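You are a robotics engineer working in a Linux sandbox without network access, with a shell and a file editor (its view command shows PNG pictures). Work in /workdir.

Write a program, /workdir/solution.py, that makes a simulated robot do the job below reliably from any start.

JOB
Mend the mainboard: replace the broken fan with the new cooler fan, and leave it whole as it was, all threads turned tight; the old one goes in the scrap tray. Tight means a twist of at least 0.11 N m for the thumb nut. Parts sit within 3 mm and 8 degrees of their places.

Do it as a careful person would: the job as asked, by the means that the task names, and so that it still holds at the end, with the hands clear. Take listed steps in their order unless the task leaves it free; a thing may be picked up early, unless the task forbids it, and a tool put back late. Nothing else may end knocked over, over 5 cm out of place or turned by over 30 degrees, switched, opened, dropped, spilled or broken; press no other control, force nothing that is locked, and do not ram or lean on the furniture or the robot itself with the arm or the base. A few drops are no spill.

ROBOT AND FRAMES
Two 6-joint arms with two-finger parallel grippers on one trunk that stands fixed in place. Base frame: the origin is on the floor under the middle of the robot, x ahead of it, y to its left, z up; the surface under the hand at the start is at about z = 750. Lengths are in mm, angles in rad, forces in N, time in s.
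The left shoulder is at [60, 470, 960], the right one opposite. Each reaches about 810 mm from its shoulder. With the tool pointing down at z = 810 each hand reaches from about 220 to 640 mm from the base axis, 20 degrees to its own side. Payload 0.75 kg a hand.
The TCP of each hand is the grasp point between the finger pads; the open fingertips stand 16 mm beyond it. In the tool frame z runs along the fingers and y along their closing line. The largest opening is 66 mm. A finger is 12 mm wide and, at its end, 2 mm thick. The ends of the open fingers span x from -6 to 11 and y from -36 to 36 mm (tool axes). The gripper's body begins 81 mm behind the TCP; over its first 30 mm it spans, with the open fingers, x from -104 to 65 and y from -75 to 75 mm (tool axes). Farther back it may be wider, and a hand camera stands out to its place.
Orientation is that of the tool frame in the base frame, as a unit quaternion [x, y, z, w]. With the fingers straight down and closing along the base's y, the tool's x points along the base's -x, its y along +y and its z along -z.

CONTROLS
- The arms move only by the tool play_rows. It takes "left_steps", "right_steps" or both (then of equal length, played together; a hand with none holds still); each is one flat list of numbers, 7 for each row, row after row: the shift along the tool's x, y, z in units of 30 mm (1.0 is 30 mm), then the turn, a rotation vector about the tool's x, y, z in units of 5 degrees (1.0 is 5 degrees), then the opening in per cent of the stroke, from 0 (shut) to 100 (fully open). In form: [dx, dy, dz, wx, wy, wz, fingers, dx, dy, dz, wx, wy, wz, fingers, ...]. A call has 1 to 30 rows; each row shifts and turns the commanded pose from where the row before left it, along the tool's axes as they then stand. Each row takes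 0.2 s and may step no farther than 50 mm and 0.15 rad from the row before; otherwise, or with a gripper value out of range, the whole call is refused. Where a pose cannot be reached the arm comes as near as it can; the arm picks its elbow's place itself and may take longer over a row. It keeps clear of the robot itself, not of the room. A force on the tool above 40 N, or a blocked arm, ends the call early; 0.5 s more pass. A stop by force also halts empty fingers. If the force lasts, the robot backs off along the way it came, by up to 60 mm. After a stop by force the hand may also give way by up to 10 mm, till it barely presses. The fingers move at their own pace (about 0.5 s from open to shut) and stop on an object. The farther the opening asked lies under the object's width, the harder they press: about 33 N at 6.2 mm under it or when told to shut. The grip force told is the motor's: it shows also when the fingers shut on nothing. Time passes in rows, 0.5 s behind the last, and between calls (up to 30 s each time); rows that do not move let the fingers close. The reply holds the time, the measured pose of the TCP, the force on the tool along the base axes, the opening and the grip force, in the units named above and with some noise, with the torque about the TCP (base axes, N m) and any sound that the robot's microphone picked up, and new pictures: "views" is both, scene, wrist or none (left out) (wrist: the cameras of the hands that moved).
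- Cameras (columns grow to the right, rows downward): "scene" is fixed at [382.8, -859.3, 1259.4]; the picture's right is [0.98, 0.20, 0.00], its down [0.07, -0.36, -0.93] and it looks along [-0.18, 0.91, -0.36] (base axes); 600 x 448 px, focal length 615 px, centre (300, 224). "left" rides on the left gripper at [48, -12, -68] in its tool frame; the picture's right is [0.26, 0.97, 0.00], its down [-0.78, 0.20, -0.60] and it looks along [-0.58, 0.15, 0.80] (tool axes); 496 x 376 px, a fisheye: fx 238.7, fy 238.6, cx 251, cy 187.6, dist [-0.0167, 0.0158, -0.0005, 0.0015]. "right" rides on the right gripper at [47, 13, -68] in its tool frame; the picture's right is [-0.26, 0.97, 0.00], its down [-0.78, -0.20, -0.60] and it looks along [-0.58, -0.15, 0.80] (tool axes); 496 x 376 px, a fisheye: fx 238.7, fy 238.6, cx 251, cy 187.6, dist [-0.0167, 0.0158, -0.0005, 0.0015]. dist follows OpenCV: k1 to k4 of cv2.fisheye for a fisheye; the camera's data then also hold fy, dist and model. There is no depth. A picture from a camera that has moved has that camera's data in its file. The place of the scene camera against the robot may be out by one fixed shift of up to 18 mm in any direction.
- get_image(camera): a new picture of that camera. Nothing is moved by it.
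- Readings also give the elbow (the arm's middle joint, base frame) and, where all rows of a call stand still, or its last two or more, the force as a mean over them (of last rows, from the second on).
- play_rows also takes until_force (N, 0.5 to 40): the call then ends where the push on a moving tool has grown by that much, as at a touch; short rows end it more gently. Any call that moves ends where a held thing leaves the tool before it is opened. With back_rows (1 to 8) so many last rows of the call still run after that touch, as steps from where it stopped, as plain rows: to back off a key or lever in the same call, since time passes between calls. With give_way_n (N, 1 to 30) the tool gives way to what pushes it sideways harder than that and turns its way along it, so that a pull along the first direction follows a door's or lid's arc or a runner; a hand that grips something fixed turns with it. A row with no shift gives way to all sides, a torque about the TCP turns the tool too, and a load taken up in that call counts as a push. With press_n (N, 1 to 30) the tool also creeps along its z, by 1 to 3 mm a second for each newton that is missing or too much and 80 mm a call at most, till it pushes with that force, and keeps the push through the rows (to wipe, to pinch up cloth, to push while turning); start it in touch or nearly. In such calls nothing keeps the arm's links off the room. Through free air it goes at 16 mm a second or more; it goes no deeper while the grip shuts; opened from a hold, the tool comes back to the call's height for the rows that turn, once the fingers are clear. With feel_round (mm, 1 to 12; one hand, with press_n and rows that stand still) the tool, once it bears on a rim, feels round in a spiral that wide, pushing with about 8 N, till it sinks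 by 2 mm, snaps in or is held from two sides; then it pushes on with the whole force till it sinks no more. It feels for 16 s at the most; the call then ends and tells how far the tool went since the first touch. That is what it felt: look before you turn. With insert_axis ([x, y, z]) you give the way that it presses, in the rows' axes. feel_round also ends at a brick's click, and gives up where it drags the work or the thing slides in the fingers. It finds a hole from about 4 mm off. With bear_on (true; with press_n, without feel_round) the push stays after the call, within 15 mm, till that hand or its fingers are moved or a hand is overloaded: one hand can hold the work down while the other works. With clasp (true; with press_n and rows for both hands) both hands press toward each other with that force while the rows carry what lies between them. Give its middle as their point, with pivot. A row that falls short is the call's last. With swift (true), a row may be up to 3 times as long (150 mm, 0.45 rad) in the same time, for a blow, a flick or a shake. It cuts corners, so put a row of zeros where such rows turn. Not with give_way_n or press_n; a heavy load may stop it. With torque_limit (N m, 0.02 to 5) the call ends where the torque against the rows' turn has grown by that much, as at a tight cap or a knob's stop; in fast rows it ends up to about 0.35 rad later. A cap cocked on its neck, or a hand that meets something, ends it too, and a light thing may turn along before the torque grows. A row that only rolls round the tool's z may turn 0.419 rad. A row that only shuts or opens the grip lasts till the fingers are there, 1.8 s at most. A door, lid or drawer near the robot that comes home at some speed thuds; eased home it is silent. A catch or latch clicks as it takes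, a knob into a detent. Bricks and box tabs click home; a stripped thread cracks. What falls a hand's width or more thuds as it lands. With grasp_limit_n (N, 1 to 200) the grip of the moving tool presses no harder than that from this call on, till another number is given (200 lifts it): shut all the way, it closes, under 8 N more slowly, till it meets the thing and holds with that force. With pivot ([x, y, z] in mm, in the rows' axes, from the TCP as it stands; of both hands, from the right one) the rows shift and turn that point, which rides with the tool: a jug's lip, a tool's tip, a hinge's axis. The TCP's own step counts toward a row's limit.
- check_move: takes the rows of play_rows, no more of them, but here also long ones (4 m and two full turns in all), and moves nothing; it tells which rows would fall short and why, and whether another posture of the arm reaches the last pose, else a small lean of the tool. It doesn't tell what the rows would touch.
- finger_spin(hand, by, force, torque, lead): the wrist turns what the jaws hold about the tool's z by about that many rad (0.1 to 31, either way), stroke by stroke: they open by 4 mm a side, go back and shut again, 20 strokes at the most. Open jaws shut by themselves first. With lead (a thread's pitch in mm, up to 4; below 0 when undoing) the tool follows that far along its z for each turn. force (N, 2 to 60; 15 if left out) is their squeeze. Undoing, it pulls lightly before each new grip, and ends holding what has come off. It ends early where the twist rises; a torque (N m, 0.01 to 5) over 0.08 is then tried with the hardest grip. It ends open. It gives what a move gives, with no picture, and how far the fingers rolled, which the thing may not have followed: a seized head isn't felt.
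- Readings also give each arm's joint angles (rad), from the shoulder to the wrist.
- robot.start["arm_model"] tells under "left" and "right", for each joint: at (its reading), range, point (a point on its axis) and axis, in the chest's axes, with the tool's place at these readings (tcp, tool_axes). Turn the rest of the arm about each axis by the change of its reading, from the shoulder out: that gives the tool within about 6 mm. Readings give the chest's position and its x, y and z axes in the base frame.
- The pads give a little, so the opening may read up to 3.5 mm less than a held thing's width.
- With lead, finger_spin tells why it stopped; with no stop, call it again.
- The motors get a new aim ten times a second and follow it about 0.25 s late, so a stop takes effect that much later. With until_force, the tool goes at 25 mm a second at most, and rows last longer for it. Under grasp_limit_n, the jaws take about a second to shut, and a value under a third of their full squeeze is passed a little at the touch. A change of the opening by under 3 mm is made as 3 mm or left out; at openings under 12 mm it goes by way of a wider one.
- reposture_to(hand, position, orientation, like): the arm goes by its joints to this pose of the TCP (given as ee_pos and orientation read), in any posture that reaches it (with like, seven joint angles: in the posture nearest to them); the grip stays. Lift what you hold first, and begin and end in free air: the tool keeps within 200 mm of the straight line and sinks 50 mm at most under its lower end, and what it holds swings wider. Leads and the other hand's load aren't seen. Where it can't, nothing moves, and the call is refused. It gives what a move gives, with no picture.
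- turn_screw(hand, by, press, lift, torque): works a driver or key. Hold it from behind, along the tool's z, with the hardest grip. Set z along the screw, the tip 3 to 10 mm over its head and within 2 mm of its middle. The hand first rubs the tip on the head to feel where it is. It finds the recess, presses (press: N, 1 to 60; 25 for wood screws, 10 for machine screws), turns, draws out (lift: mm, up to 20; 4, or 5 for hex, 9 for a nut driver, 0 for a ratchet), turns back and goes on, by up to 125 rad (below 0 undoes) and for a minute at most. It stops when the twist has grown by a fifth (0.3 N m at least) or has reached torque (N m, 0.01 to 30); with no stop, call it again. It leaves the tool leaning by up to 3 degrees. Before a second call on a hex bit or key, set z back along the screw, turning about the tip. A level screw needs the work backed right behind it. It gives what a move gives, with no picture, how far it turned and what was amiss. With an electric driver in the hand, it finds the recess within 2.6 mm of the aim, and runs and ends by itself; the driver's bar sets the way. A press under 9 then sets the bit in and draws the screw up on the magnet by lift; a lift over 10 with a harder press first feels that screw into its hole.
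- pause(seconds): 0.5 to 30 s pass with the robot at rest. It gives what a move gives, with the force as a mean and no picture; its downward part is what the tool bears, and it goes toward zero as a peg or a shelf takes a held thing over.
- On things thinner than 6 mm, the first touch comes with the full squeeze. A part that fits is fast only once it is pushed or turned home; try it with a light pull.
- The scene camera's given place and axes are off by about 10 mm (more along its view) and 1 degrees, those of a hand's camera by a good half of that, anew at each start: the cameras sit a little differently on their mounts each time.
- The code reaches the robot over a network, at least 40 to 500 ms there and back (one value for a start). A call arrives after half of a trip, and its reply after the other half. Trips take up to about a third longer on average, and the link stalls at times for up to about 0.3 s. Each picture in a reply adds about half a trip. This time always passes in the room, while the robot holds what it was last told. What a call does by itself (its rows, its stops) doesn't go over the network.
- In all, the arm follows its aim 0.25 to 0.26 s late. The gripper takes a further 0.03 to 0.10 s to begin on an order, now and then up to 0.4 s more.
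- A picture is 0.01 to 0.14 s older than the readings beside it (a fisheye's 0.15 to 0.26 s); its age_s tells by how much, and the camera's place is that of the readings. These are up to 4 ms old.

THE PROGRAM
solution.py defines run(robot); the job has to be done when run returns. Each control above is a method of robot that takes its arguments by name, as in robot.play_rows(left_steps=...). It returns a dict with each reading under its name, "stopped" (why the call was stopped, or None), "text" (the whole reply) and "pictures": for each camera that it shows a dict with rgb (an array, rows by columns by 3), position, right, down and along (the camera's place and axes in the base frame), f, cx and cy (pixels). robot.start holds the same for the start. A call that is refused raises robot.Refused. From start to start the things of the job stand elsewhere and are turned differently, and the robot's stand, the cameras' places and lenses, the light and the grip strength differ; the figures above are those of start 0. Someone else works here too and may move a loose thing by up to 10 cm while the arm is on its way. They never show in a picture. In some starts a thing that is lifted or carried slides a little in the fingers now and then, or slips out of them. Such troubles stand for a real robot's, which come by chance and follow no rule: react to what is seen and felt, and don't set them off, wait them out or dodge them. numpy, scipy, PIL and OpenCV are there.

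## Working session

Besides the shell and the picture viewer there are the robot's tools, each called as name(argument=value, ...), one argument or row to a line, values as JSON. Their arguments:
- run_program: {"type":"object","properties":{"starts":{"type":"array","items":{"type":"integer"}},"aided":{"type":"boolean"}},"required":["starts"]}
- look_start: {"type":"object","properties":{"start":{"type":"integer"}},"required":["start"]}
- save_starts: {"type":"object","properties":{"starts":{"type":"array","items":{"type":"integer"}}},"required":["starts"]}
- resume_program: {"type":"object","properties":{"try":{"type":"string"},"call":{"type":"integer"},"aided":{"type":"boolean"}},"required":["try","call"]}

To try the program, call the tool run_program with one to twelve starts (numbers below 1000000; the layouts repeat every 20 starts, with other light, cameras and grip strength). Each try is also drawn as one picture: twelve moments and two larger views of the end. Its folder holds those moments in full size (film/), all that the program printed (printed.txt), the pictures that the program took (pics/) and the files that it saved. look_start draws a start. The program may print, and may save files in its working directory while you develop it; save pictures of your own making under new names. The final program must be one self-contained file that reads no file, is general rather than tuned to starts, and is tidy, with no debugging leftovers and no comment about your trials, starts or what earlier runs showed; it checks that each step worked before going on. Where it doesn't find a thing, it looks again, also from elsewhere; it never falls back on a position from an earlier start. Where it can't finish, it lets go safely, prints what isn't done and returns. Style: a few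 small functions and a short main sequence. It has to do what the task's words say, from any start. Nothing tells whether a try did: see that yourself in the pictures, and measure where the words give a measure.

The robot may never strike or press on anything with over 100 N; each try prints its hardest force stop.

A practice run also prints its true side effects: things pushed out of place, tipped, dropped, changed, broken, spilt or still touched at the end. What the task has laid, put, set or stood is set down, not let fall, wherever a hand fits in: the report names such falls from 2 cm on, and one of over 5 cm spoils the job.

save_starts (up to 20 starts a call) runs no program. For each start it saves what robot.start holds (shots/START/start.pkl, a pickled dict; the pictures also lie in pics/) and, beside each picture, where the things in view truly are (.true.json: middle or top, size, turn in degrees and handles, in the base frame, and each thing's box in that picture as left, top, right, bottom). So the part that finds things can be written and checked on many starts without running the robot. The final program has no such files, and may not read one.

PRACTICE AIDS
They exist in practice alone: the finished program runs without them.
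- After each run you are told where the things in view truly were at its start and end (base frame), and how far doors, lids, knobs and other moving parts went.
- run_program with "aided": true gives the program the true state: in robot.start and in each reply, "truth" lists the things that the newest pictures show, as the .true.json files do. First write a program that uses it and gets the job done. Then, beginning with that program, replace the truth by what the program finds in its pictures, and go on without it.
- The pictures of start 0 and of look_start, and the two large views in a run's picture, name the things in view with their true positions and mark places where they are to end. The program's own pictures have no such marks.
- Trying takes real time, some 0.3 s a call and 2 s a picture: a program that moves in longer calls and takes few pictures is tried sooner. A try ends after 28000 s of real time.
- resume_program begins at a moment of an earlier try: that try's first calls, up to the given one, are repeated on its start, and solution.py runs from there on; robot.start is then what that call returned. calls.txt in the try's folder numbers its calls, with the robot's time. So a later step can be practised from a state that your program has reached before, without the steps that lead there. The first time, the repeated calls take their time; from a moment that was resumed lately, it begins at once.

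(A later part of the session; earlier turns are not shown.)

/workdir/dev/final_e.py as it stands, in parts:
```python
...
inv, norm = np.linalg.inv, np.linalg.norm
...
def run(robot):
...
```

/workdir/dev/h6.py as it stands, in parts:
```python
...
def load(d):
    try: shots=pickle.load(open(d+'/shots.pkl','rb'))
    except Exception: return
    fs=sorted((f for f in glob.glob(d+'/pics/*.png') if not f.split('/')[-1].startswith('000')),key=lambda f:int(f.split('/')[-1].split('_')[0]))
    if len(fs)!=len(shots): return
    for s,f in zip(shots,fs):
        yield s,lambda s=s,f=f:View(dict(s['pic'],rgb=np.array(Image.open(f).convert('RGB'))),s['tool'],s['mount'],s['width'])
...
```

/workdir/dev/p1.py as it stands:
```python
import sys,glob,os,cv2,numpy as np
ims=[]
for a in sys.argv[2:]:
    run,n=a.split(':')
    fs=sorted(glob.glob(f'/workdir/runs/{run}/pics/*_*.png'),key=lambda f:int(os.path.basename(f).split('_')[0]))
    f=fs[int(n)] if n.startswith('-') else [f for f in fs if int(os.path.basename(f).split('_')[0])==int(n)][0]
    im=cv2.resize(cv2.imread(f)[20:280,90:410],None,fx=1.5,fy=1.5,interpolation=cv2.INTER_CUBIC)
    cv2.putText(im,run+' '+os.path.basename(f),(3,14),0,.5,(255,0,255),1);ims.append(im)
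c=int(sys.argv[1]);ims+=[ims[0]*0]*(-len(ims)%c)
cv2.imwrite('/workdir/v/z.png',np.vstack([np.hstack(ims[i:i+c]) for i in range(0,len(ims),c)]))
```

View /workdir/v/z.png

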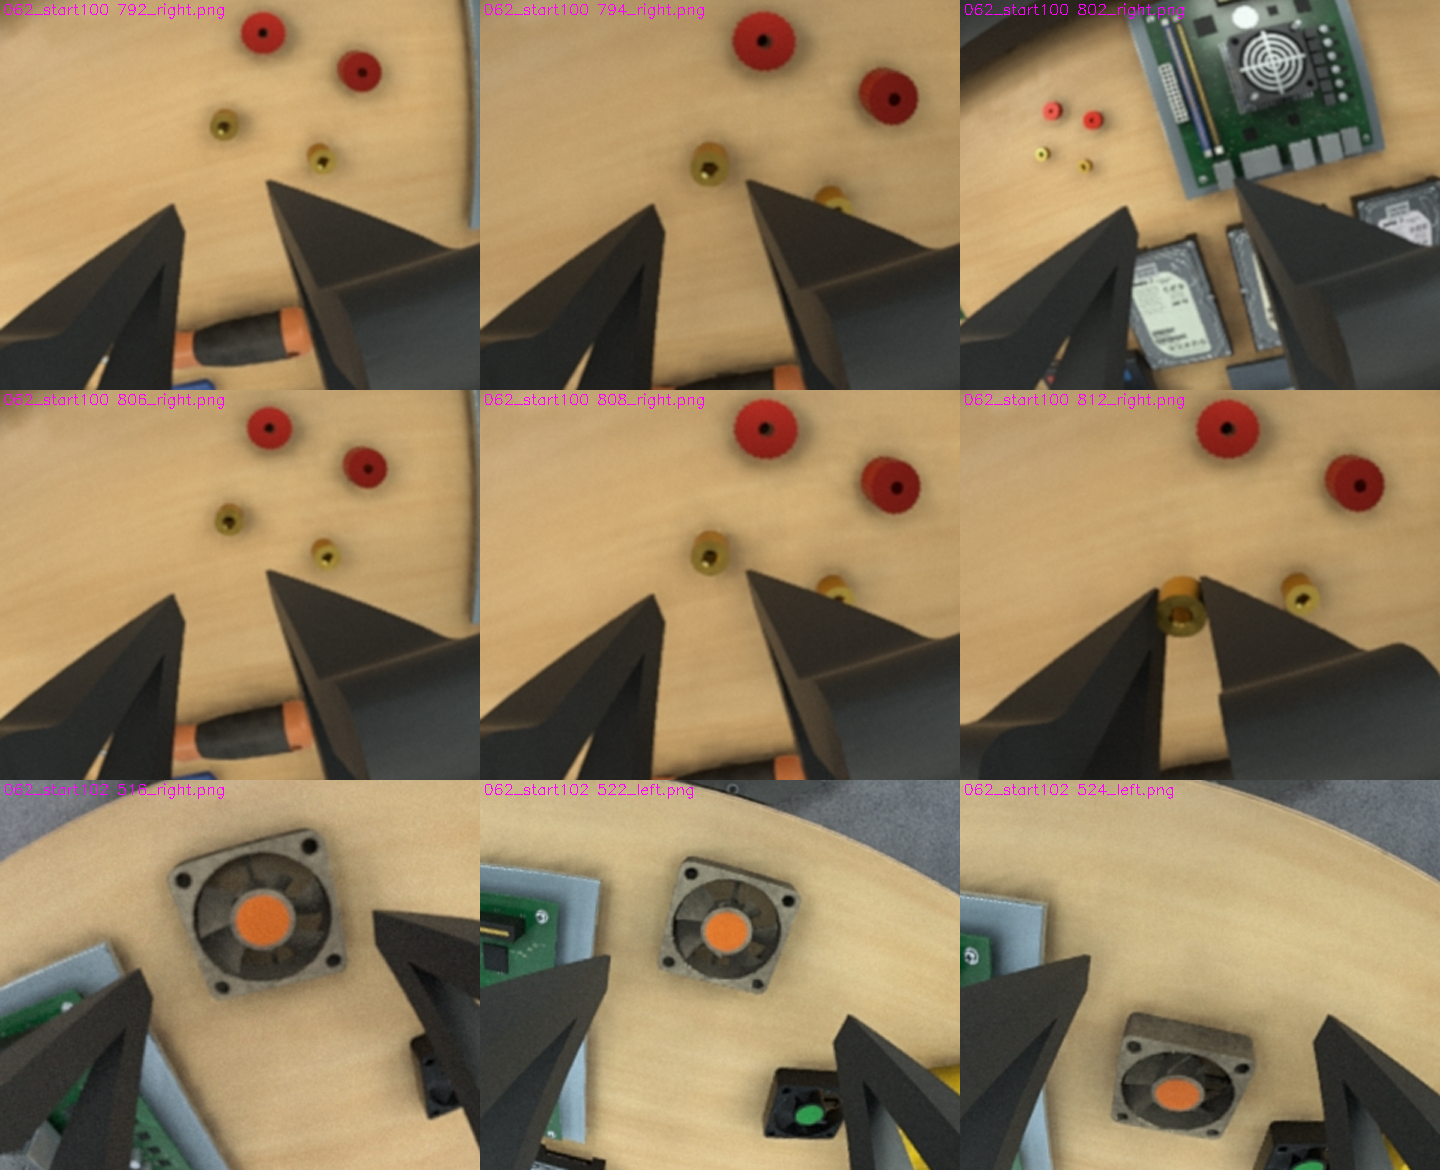

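run_program(
  starts=[112,113,114,115,116,117,118,119],
  aided=false,
)

```text
start 112: the program ran to its end; ended at 1446 s after 946 calls; force stops 0; side effects: none; picture: runs/063_start112/film.png
truly, at the start (base frame, mm): mainboard middle [381.0, -184.0, 805.0], turned -89.0 degrees; cooler fan middle [404.0, 54.0, 757.0], turned -79.0 degrees; air duct middle [381.0, -184.0, 820.0], turned -89.0 degrees; dust filter middle [381.0, -184.0, 831.0], turned -89.0 degrees; fan grille middle [381.0, -184.0, 840.0], turned -89.0 degrees; brass spacer middle [361.0, -164.0, 849.0], turned -89.0 degrees; brass spacer middle [402.0, -203.0, 849.0], turned -89.0 degrees; thumb nut middle [361.0, -164.0, 860.0], turned -89.0 degrees; thumb nut middle [402.0, -203.0, 860.0], turned -89.0 degrees; broken fan middle [381.0, -184.0, 805.0], turned -89.0 degrees; scrap top [390.0, 185.0, 754.0], turned -92.0 degrees; scrap tray middle [390.0, 185.0, 765.0], turned -92.0 degrees; patch lead middle [602.0, 59.0, 753.0]; hard drive middle [592.0, -135.0, 760.0], turned -88.0 degrees; right patch plug middle [668.0, -40.0, 757.0], turned -90.0 degrees; left patch plug middle [668.0, 60.0, 757.0], turned -90.0 degrees
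truly, at the end (base frame, mm): mainboard middle [379.0, -186.0, 805.0], turned -89.0 degrees; cooler fan middle [379.0, -186.0, 805.0], turned -89.0 degrees; air duct middle [380.0, -186.0, 820.0], turned -89.0 degrees; dust filter middle [379.0, -186.0, 831.0], turned -89.0 degrees; fan grille middle [379.0, -186.0, 840.0], turned -89.0 degrees; brass spacer middle [359.0, -166.0, 849.0], turned -76.0 degrees; brass spacer middle [399.0, -206.0, 849.0], turned -89.0 degrees; thumb nut middle [359.0, -166.0, 860.0], turned -177.0 degrees; thumb nut middle [400.0, -206.0, 860.0], turned 120.0 degrees; broken fan middle [392.0, 180.0, 761.0], turned -89.0 degrees; scrap top [390.0, 185.0, 754.0], turned -92.0 degrees; cross screwdriver middle [535.0, -555.0, 765.0], turned -86.0 degrees; scrap tray middle [390.0, 185.0, 765.0], turned -92.0 degrees; usb stick middle [600.0, -570.0, 754.0], turned -80.0 degrees; dock clone button middle [659.0, -485.0, 777.0], slid to -0.0 (shut 0.0, open 2.0); dock test button middle [659.0, -530.0, 777.0], slid to -0.0 (shut 0.0, open 2.0)
truly, parts that move: dock clone button slides from 0 (shut) to 2 (open) mm: -0 at the start, -0 to -0 on the way, -0 at the end; dock test button slides from 0 (shut) to 2 (open) mm: -0 at the start, -0 to -0 on the way, -0 at the end; label print button slides from 0 (shut) to 2 (open) mm: -0 at the start, -0 to -0 on the way, -0 at the end; dock erase button slides from 0 (shut) to 2 (open) mm: -0 at the start, -0 to -0 on the way, -0 at the end
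The fan is replaced and both thumb nuts are tight.

start 113: the program ran to its end; ended at 1750 s after 1085 calls; force stops 0; side effects: none; picture: runs/063_start113/film.png
truly, at the start (base frame, mm): mainboard middle [374.0, -131.0, 805.0], turned -89.0 degrees; cooler fan middle [415.0, 64.0, 757.0], turned -78.0 degrees; air duct middle [374.0, -131.0, 820.0], turned -89.0 degrees; dust filter middle [374.0, -131.0, 831.0], turned -89.0 degrees; fan grille middle [374.0, -131.0, 840.0], turned -89.0 degrees; brass spacer middle [354.0, -111.0, 849.0], turned -89.0 degrees; brass spacer middle [394.0, -151.0, 849.0], turned -89.0 degrees; thumb nut middle [354.0, -111.0, 860.0], turned -89.0 degrees; thumb nut middle [394.0, -151.0, 860.0], turned -89.0 degrees; broken fan middle [374.0, -131.0, 805.0], turned -89.0 degrees; scrap top [390.0, 235.0, 754.0], turned -92.0 degrees; scrap tray middle [390.0, 235.0, 765.0], turned -92.0 degrees; patch lead middle [602.0, 109.0, 753.0]; hard drive middle [592.0, -85.0, 760.0], turned -88.0 degrees; case screw middle [572.0, 273.0, 768.0], turned 10.0 degrees; right patch plug middle [668.0, 10.0, 757.0], turned -90.0 degrees
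truly, at the end (base frame, mm): mainboard middle [373.0, -132.0, 805.0], turned -89.0 degrees; cooler fan middle [373.0, -132.0, 805.0], turned -89.0 degrees; air duct middle [373.0, -132.0, 820.0], turned -89.0 degrees; dust filter middle [373.0, -132.0, 831.0], turned -89.0 degrees; fan grille middle [373.0, -132.0, 840.0], turned -89.0 degrees; brass spacer middle [353.0, -112.0, 849.0], turned -90.0 degrees; brass spacer middle [393.0, -152.0, 849.0], turned -90.0 degrees; thumb nut middle [353.0, -112.0, 860.0], turned 176.0 degrees; thumb nut middle [393.0, -152.0, 860.0], turned 166.0 degrees; broken fan middle [394.0, 236.0, 761.0], turned -89.0 degrees; scrap top [390.0, 242.0, 754.0], turned -92.0 degrees; scrap tray middle [390.0, 242.0, 765.0], turned -92.0 degrees; cross screwdriver middle [535.0, -505.0, 765.0], turned -86.0 degrees; usb stick middle [600.0, -520.0, 754.0], turned -80.0 degrees; hard drive middle [592.0, -345.0, 760.0], turned -89.0 degrees; dock test button middle [659.0, -480.0, 777.0], slid to -0.0 (shut 0.0, open 2.0)
truly, parts that move: dock test button slides from 0 (shut) to 2 (open) mm: -0 at the start, -0 to -0 on the way, -0 at the end; dock clone button slides from 0 (shut) to 2 (open) mm: -0 at the start, -0 to -0 on the way, -0 at the end; dock erase button slides from 0 (shut) to 2 (open) mm: -0 at the start, -0 to -0 on the way, -0 at the end; label print button slides from 0 (shut) to 2 (open) mm: -0 at the start, -0 to -0 on the way, -0 at the end
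The fan is replaced and both thumb nuts are tight.

start 114: the program ran to its end; ended at 1636 s after 1016 calls; force stops 0; side effects: none; picture: runs/063_start114/film.png
truly, at the start (base frame, mm): mainboard middle [331.0, -149.0, 805.0], turned -103.0 degrees; cooler fan middle [370.0, 155.0, 757.0], turned -82.0 degrees; air duct middle [331.0, -149.0, 820.0], turned -103.0 degrees; dust filter middle [331.0, -149.0, 831.0], turned -103.0 degrees; fan grille middle [331.0, -149.0, 840.0], turned -103.0 degrees; brass spacer middle [316.0, -125.0, 849.0], turned -103.0 degrees; brass spacer middle [346.0, -173.0, 849.0], turned -103.0 degrees; thumb nut middle [316.0, -125.0, 860.0], turned -103.0 degrees; thumb nut middle [346.0, -173.0, 860.0], turned -103.0 degrees; broken fan middle [331.0, -149.0, 805.0], turned -103.0 degrees; scrap top [345.0, 249.0, 754.0], turned -172.0 degrees; hard drive middle [542.0, -35.0, 760.0], turned -88.0 degrees; scrap tray middle [345.0, 249.0, 765.0], turned -172.0 degrees; cross screwdriver middle [485.0, -455.0, 765.0], turned -86.0 degrees; hard drive middle [542.0, -295.0, 760.0], turned -89.0 degrees; patch lead middle [552.0, 159.0, 753.0]
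truly, at the end (base frame, mm): mainboard middle [330.0, -151.0, 805.0], turned -103.0 degrees; cooler fan middle [330.0, -151.0, 805.0], turned -104.0 degrees; air duct middle [330.0, -151.0, 820.0], turned -104.0 degrees; dust filter middle [330.0, -151.0, 831.0], turned -104.0 degrees; fan grille middle [330.0, -151.0, 840.0], turned -104.0 degrees; brass spacer middle [315.0, -127.0, 849.0], turned -104.0 degrees; brass spacer middle [344.0, -175.0, 849.0], turned -104.0 degrees; thumb nut middle [315.0, -127.0, 860.0], turned 138.0 degrees; thumb nut middle [345.0, -175.0, 860.0], turned 91.0 degrees; broken fan middle [343.0, 248.0, 761.0], turned -103.0 degrees; scrap tray middle [346.0, 251.0, 765.0], turned -172.0 degrees; cross screwdriver middle [485.0, -455.0, 765.0], turned -86.0 degrees; usb stick middle [550.0, -470.0, 754.0], turned -80.0 degrees; memory module middle [490.0, -669.0, 752.0], turned 2.0 degrees; dock erase button middle [609.0, -475.0, 777.0], slid to -0.0 (shut 0.0, open 2.0); dock test button middle [609.0, -430.0, 777.0], slid to -0.0 (shut 0.0, open 2.0)
truly, parts that move: dock clone button slides from 0 (shut) to 2 (open) mm: -0 at the start, -0 to -0 on the way, -0 at the end; dock test button slides from 0 (shut) to 2 (open) mm: -0 at the start, -0 to -0 on the way, -0 at the end; dock erase button slides from 0 (shut) to 2 (open) mm: -0 at the start, -0 to -0 on the way, -0 at the end; label print button slides from 0 (shut) to 2 (open) mm: -0 at the start, -0 to -0 on the way, -0 at the end
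The fan is replaced and both thumb nuts are tight.

start 115: the program ran to its end; ended at 1416 s after 934 calls; force stops 0; side effects: none; picture: runs/063_start115/film.png
truly, at the start (base frame, mm): mainboard middle [297.0, -286.0, 805.0], turned -87.0 degrees; cooler fan middle [372.0, -90.0, 757.0], turned -89.0 degrees; air duct middle [297.0, -286.0, 820.0], turned -87.0 degrees; dust filter middle [297.0, -286.0, 831.0], turned -87.0 degrees; fan grille middle [297.0, -286.0, 840.0], turned -87.0 degrees; brass spacer middle [276.0, -267.0, 849.0], turned -87.0 degrees; brass spacer middle [319.0, -305.0, 849.0], turned -87.0 degrees; thumb nut middle [276.0, -267.0, 860.0], turned -87.0 degrees; thumb nut middle [319.0, -305.0, 860.0], turned -87.0 degrees; broken fan middle [297.0, -286.0, 805.0], turned -87.0 degrees; scrap top [314.0, 104.0, 754.0], turned -2.0 degrees; computer side cover middle [680.0, 670.0, 905.0], turned -87.0 degrees; paper ball middle [588.0, 262.0, 768.0]; case screw middle [500.0, 205.0, 768.0], turned -70.0 degrees; cross screwdriver middle [435.0, -605.0, 765.0], turned -86.0 degrees; hard drive middle [492.0, -445.0, 760.0], turned -89.0 degrees
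truly, at the end (base frame, mm): mainboard middle [295.0, -287.0, 805.0], turned -86.0 degrees; cooler fan middle [295.0, -288.0, 805.0], turned -86.0 degrees; air duct middle [295.0, -287.0, 820.0], turned -86.0 degrees; dust filter middle [295.0, -287.0, 831.0], turned -86.0 degrees; fan grille middle [295.0, -286.0, 840.0], turned -86.0 degrees; brass spacer middle [274.0, -268.0, 849.0], turned -87.0 degrees; brass spacer middle [316.0, -305.0, 849.0], turned -87.0 degrees; thumb nut middle [274.0, -268.0, 860.0], turned 124.0 degrees; thumb nut middle [316.0, -306.0, 860.0], turned -178.0 degrees; broken fan middle [312.0, 106.0, 761.0], turned -87.0 degrees; scrap top [314.0, 104.0, 754.0], turned -2.0 degrees; cross screwdriver middle [435.0, -605.0, 765.0], turned -86.0 degrees; hard drive middle [492.0, -445.0, 760.0], turned -89.0 degrees; usb stick middle [500.0, -620.0, 754.0], turned -80.0 degrees; scrap tray middle [314.0, 104.0, 765.0], turned -2.0 degrees; dock clone button middle [559.0, -535.0, 777.0], slid to -0.0 (shut 0.0, open 2.0)
truly, parts that move: dock clone button slides from 0 (shut) to 2 (open) mm: -0 at the start, -0 to -0 on the way, -0 at the end; dock test button slides from 0 (shut) to 2 (open) mm: -0 at the start, -0 to -0 on the way, -0 at the end; label print button slides from 0 (shut) to 2 (open) mm: -0 at the start, -0 to -0 on the way, -0 at the end; dock erase button slides from 0 (shut) to 2 (open) mm: -0 at the start, -0 to -0 on the way, -0 at the end
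The fan is replaced and both thumb nuts are tight.

start 116: the program ran to its end; ended at 1815 s after 986 calls; force stops 0; side effects: none; picture: runs/063_start116/film.png
truly, at the start (base frame, mm): mainboard middle [340.0, -144.0, 805.0], turned -102.0 degrees; cooler fan middle [370.0, 105.0, 757.0], turned -82.0 degrees; air duct middle [340.0, -144.0, 820.0], turned -102.0 degrees; dust filter middle [340.0, -144.0, 831.0], turned -102.0 degrees; fan grille middle [340.0, -144.0, 840.0], turned -102.0 degrees; brass spacer middle [325.0, -120.0, 849.0], turned -102.0 degrees; brass spacer middle [355.0, -168.0, 849.0], turned -102.0 degrees; thumb nut middle [325.0, -120.0, 860.0], turned -102.0 degrees; thumb nut middle [355.0, -168.0, 860.0], turned -102.0 degrees; broken fan middle [340.0, -144.0, 805.0], turned -102.0 degrees; scrap top [345.0, 217.0, 754.0], turned -49.0 degrees; hard drive middle [542.0, -345.0, 760.0], turned -89.0 degrees; hard drive middle [543.0, -216.0, 760.0], turned -91.0 degrees; scrap tray middle [345.0, 217.0, 765.0], turned -49.0 degrees; cross screwdriver middle [485.0, -505.0, 765.0], turned -86.0 degrees; hard drive middle [542.0, -85.0, 760.0], turned -89.0 degrees
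truly, at the end (base frame, mm): mainboard middle [339.0, -145.0, 805.0], turned -102.0 degrees; cooler fan middle [339.0, -145.0, 805.0], turned -102.0 degrees; air duct middle [339.0, -145.0, 820.0], turned -102.0 degrees; dust filter middle [339.0, -145.0, 831.0], turned -102.0 degrees; fan grille middle [339.0, -145.0, 840.0], turned -102.0 degrees; brass spacer middle [324.0, -122.0, 849.0], turned -103.0 degrees; brass spacer middle [354.0, -169.0, 849.0], turned -102.0 degrees; thumb nut middle [324.0, -121.0, 860.0], turned 136.0 degrees; thumb nut middle [354.0, -169.0, 860.0], turned 127.0 degrees; broken fan middle [349.0, 219.0, 761.0], turned -88.0 degrees; scrap top [345.0, 219.0, 754.0], turned -49.0 degrees; cross screwdriver middle [485.0, -505.0, 765.0], turned -86.0 degrees; scrap tray middle [345.0, 219.0, 765.0], turned -49.0 degrees; usb stick middle [550.0, -520.0, 754.0], turned -80.0 degrees; hard drive middle [542.0, -345.0, 760.0], turned -89.0 degrees; dock test button middle [609.0, -480.0, 777.0], slid to -0.0 (shut 0.0, open 2.0)
truly, parts that move: dock clone button slides from 0 (shut) to 2 (open) mm: -0 at the start, -0 to -0 on the way, -0 at the end; dock test button slides from 0 (shut) to 2 (open) mm: -0 at the start, -0 to -0 on the way, -0 at the end; dock erase button slides from 0 (shut) to 2 (open) mm: -0 at the start, -0 to -0 on the way, -0 at the end
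Mishap: the broken fan is not where it was.
The fan is replaced and both thumb nuts are tight.

start 117: the program ran to its end; ended at 1446 s after 943 calls; force stops 0; side effects: none; picture: runs/063_start117/film.png
truly, at the start (base frame, mm): mainboard middle [346.0, -263.0, 805.0], turned -84.0 degrees; cooler fan middle [390.0, -45.0, 757.0], turned -86.0 degrees; air duct middle [346.0, -263.0, 820.0], turned -84.0 degrees; dust filter middle [346.0, -263.0, 831.0], turned -84.0 degrees; fan grille middle [346.0, -263.0, 840.0], turned -84.0 degrees; brass spacer middle [324.0, -246.0, 849.0], turned -84.0 degrees; brass spacer middle [368.0, -281.0, 849.0], turned -84.0 degrees; thumb nut middle [324.0, -246.0, 860.0], turned -84.0 degrees; thumb nut middle [368.0, -281.0, 860.0], turned -84.0 degrees; broken fan middle [346.0, -263.0, 805.0], turned -84.0 degrees; scrap top [340.0, 135.0, 754.0], turned -92.0 degrees; scrap tray middle [340.0, 135.0, 765.0], turned -92.0 degrees; patch lead middle [552.0, 9.0, 753.0]; hard drive middle [542.0, -185.0, 760.0], turned -88.0 degrees; steel parts dish middle [540.0, 185.0, 771.0], turned -90.0 degrees; hard drive middle [543.0, -316.0, 760.0], turned -91.0 degrees
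truly, at the end (base frame, mm): mainboard middle [344.0, -262.0, 805.0], turned -84.0 degrees; cooler fan middle [344.0, -262.0, 805.0], turned -84.0 degrees; air duct middle [345.0, -263.0, 820.0], turned -84.0 degrees; dust filter middle [344.0, -263.0, 831.0], turned -84.0 degrees; fan grille middle [344.0, -263.0, 840.0], turned -84.0 degrees; brass spacer middle [322.0, -245.0, 849.0], turned -84.0 degrees; brass spacer middle [366.0, -280.0, 849.0], turned -83.0 degrees; thumb nut middle [322.0, -245.0, 860.0], turned -170.0 degrees; thumb nut middle [366.0, -280.0, 860.0], turned 151.0 degrees; broken fan middle [343.0, 138.0, 761.0], turned -84.0 degrees; scrap top [340.0, 136.0, 754.0], turned -92.0 degrees; cross screwdriver middle [485.0, -605.0, 765.0], turned -86.0 degrees; scrap tray middle [340.0, 136.0, 765.0], turned -92.0 degrees; hard drive middle [542.0, -445.0, 760.0], turned -89.0 degrees; usb stick middle [550.0, -620.0, 754.0], turned -80.0 degrees; dock clone button middle [609.0, -535.0, 777.0], slid to -0.0 (shut 0.0, open 2.0)
truly, parts that move: dock clone button slides from 0 (shut) to 2 (open) mm: -0 at the start, -0 to -0 on the way, -0 at the end; dock erase button slides from 0 (shut) to 2 (open) mm: -0 at the start, -0 to -0 on the way, -0 at the end; dock test button slides from 0 (shut) to 2 (open) mm: -0 at the start, -0 to -0 on the way, -0 at the end
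The fan is replaced and both thumb nuts are tight.

start 118: the program ran to its end; ended at 1710 s after 1073 calls; force stops 0; side effects: none; picture: runs/063_start118/film.png
truly, at the start (base frame, mm): mainboard middle [338.0, -153.0, 805.0], turned -79.0 degrees; cooler fan middle [370.0, 55.0, 757.0], turned -82.0 degrees; air duct middle [338.0, -153.0, 820.0], turned -79.0 degrees; dust filter middle [338.0, -153.0, 831.0], turned -79.0 degrees; fan grille middle [338.0, -153.0, 840.0], turned -79.0 degrees; brass spacer middle [315.0, -137.0, 849.0], turned -79.0 degrees; brass spacer middle [361.0, -169.0, 849.0], turned -79.0 degrees; thumb nut middle [315.0, -137.0, 860.0], turned -79.0 degrees; thumb nut middle [361.0, -169.0, 860.0], turned -79.0 degrees; broken fan middle [338.0, -153.0, 805.0], turned -79.0 degrees; scrap top [340.0, 185.0, 754.0], turned -92.0 degrees; scrap tray middle [340.0, 185.0, 765.0], turned -92.0 degrees; patch lead middle [553.0, 59.0, 753.0]; steel parts dish middle [540.0, 235.0, 771.0], turned -90.0 degrees; left patch plug middle [618.0, 60.0, 757.0], turned -90.0 degrees; hard drive middle [542.0, -135.0, 760.0], turned -89.0 degrees
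truly, at the end (base frame, mm): mainboard middle [336.0, -155.0, 805.0], turned -79.0 degrees; cooler fan middle [336.0, -156.0, 805.0], turned -78.0 degrees; air duct middle [335.0, -155.0, 820.0], turned -79.0 degrees; dust filter middle [336.0, -155.0, 831.0], turned -79.0 degrees; fan grille middle [336.0, -155.0, 840.0], turned -79.0 degrees; brass spacer middle [312.0, -140.0, 849.0], turned -72.0 degrees; brass spacer middle [359.0, -171.0, 849.0], turned -79.0 degrees; thumb nut middle [312.0, -140.0, 860.0], turned -165.0 degrees; thumb nut middle [359.0, -171.0, 860.0], turned -167.0 degrees; broken fan middle [342.0, 180.0, 761.0], turned -80.0 degrees; scrap top [340.0, 185.0, 754.0], turned -92.0 degrees; cross screwdriver middle [485.0, -555.0, 765.0], turned -86.0 degrees; scrap tray middle [340.0, 185.0, 765.0], turned -92.0 degrees; usb stick middle [550.0, -570.0, 754.0], turned -80.0 degrees; hard drive middle [542.0, -395.0, 760.0], turned -89.0 degrees; dock clone button middle [609.0, -485.0, 777.0], slid to -0.0 (shut 0.0, open 2.0)
truly, parts that move: dock clone button slides from 0 (shut) to 2 (open) mm: -0 at the start, -0 to -0 on the way, -0 at the end; label print button slides from 0 (shut) to 2 (open) mm: -0 at the start, -0 to -0 on the way, -0 at the end; dock test button slides from 0 (shut) to 2 (open) mm: -0 at the start, -0 to -0 on the way, -0 at the end
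The fan is replaced and both thumb nuts are tight.

start 119: the program ran to its end; ended at 1714 s after 1226 calls; force stops 0; side effects: none; picture: runs/063_start119/film.png
truly, at the start (base frame, mm): mainboard middle [388.0, -135.0, 805.0], turned -86.0 degrees; cooler fan middle [432.0, 14.0, 757.0], turned -85.0 degrees; air duct middle [388.0, -135.0, 820.0], turned -86.0 degrees; dust filter middle [388.0, -135.0, 831.0], turned -86.0 degrees; fan grille middle [388.0, -135.0, 840.0], turned -86.0 degrees; brass spacer middle [366.0, -117.0, 849.0], turned -86.0 degrees; brass spacer middle [409.0, -153.0, 849.0], turned -86.0 degrees; thumb nut middle [366.0, -117.0, 860.0], turned -86.0 degrees; thumb nut middle [409.0, -153.0, 860.0], turned -86.0 degrees; broken fan middle [388.0, -135.0, 805.0], turned -86.0 degrees; scrap top [390.0, 135.0, 754.0], turned -92.0 degrees; scrap tray middle [390.0, 135.0, 765.0], turned -92.0 degrees; hard drive middle [592.0, -185.0, 760.0], turned -89.0 degrees; hard drive middle [593.0, -316.0, 760.0], turned -91.0 degrees; hard drive middle [592.0, -445.0, 760.0], turned -89.0 degrees; case screw middle [572.0, 173.0, 768.0], turned 10.0 degrees
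truly, at the end (base frame, mm): mainboard middle [386.0, -137.0, 805.0], turned -85.0 degrees; cooler fan middle [386.0, -137.0, 805.0], turned -85.0 degrees; air duct middle [387.0, -136.0, 820.0], turned -85.0 degrees; dust filter middle [387.0, -136.0, 831.0], turned -85.0 degrees; fan grille middle [387.0, -136.0, 840.0], turned -85.0 degrees; brass spacer middle [365.0, -118.0, 849.0], turned -76.0 degrees; brass spacer middle [408.0, -155.0, 849.0], turned -85.0 degrees; thumb nut middle [365.0, -118.0, 860.0], turned 124.0 degrees; thumb nut middle [408.0, -155.0, 860.0], turned -173.0 degrees; broken fan middle [395.0, 130.0, 761.0], turned -86.0 degrees; scrap top [390.0, 135.0, 754.0], turned -92.0 degrees; cross screwdriver middle [535.0, -605.0, 765.0], turned -86.0 degrees; scrap tray middle [390.0, 135.0, 765.0], turned -92.0 degrees; hard drive middle [592.0, -445.0, 760.0], turned -89.0 degrees; usb stick middle [600.0, -620.0, 754.0], turned -80.0 degrees; hard drive middle [593.0, -316.0, 760.0], turned -91.0 degrees
truly, parts that move: dock clone button slides from 0 (shut) to 2 (open) mm: -0 at the start, -0 to -0 on the way, -0 at the end; label print button slides from 0 (shut) to 2 (open) mm: -0 at the start, -0 to -0 on the way, -0 at the end
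The fan is replaced and both thumb nuts are tight.
```

```bash
cd /workdir && cmp solution.py dev/final_e.py && cmp solution.py runs/063_start119/solution.py && echo "solution.py = tested build"; grep -n -i -E "open\(|pickle|truth|debug|log\(|trial|start [0-9]" solution.py; wc -l solution.py; python3 - <<'E'
import glob,os,json,numpy as np,subprocess
fs=sorted(glob.glob('/workdir/runs/063_start116/pics/*_*.json'),key=lambda f:int(os.path.basename(f).split('_')[0]))
rows=[(os.path.basename(f)[:-5],np.round(json.load(open(f))['position'])) for f in fs]
r0=[r for r in rows if r[0].endswith('right') and not r[0].startswith('000')][0]
for i,r in enumerate(rows):
    if r[0].endswith('right') and np.linalg.norm(r[1]-r0[1])<45 and int(r[0].split('_')[0])>60:
        print([(a,b.tolist()) for a,b in rows[i-3:i+3]])
        subprocess.run(['python3','dev/p1.py','3']+['063_start116:'+a.split('_')[0] for a,b in rows[i-3:i+3]])
E
```

```text
solution.py = tested build
1202 solution.py
[('427_right', [280.0, 46.0, 873.0]), ('433_left', [279.0, 20.0, 914.0]), ('435_left', [279.0, 22.0, 869.0]), ('442_right', [305.0, -184.0, 1089.0]), ('446_left', [348.0, 1.0, 912.0]), ('448_left', [347.0, 1.0, 867.0])]
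```

View /workdir/v/z.png

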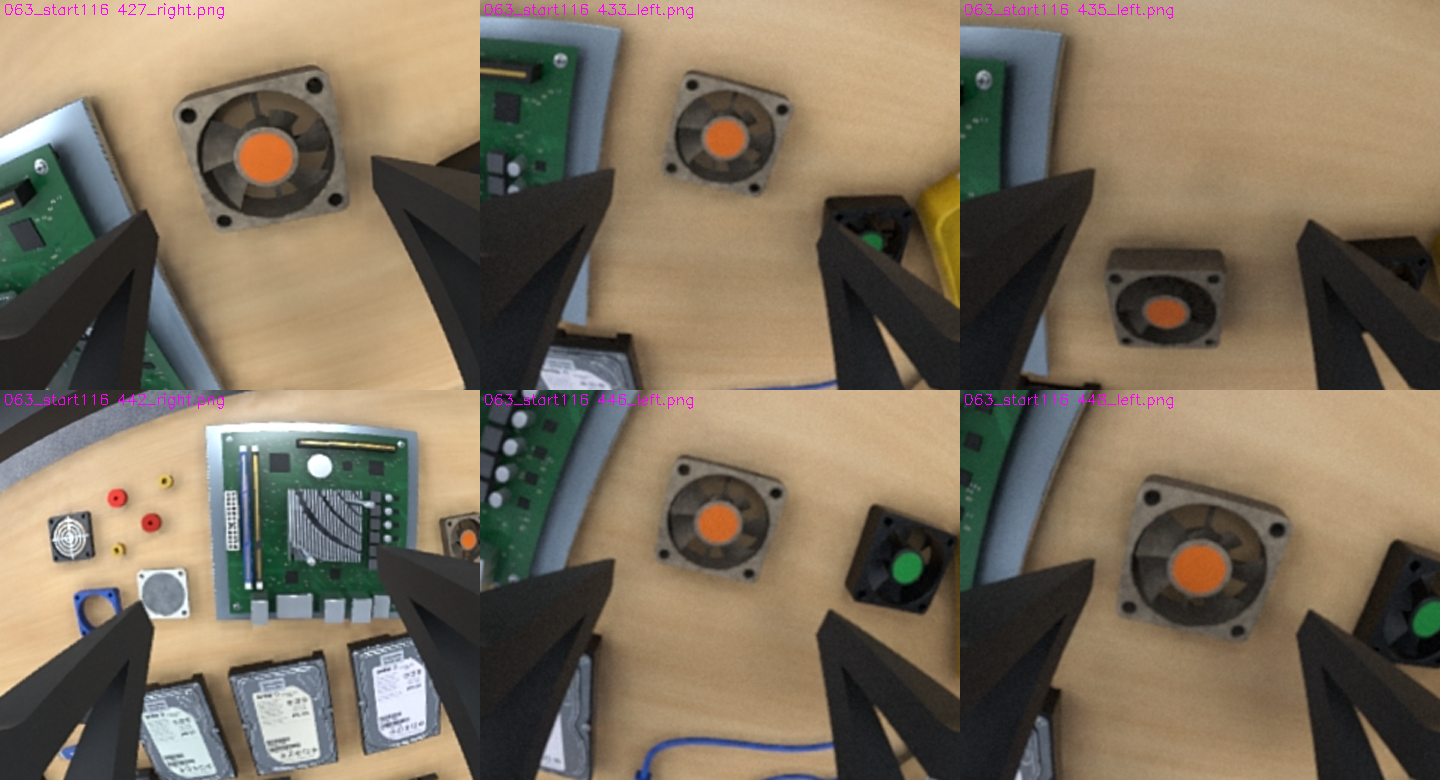

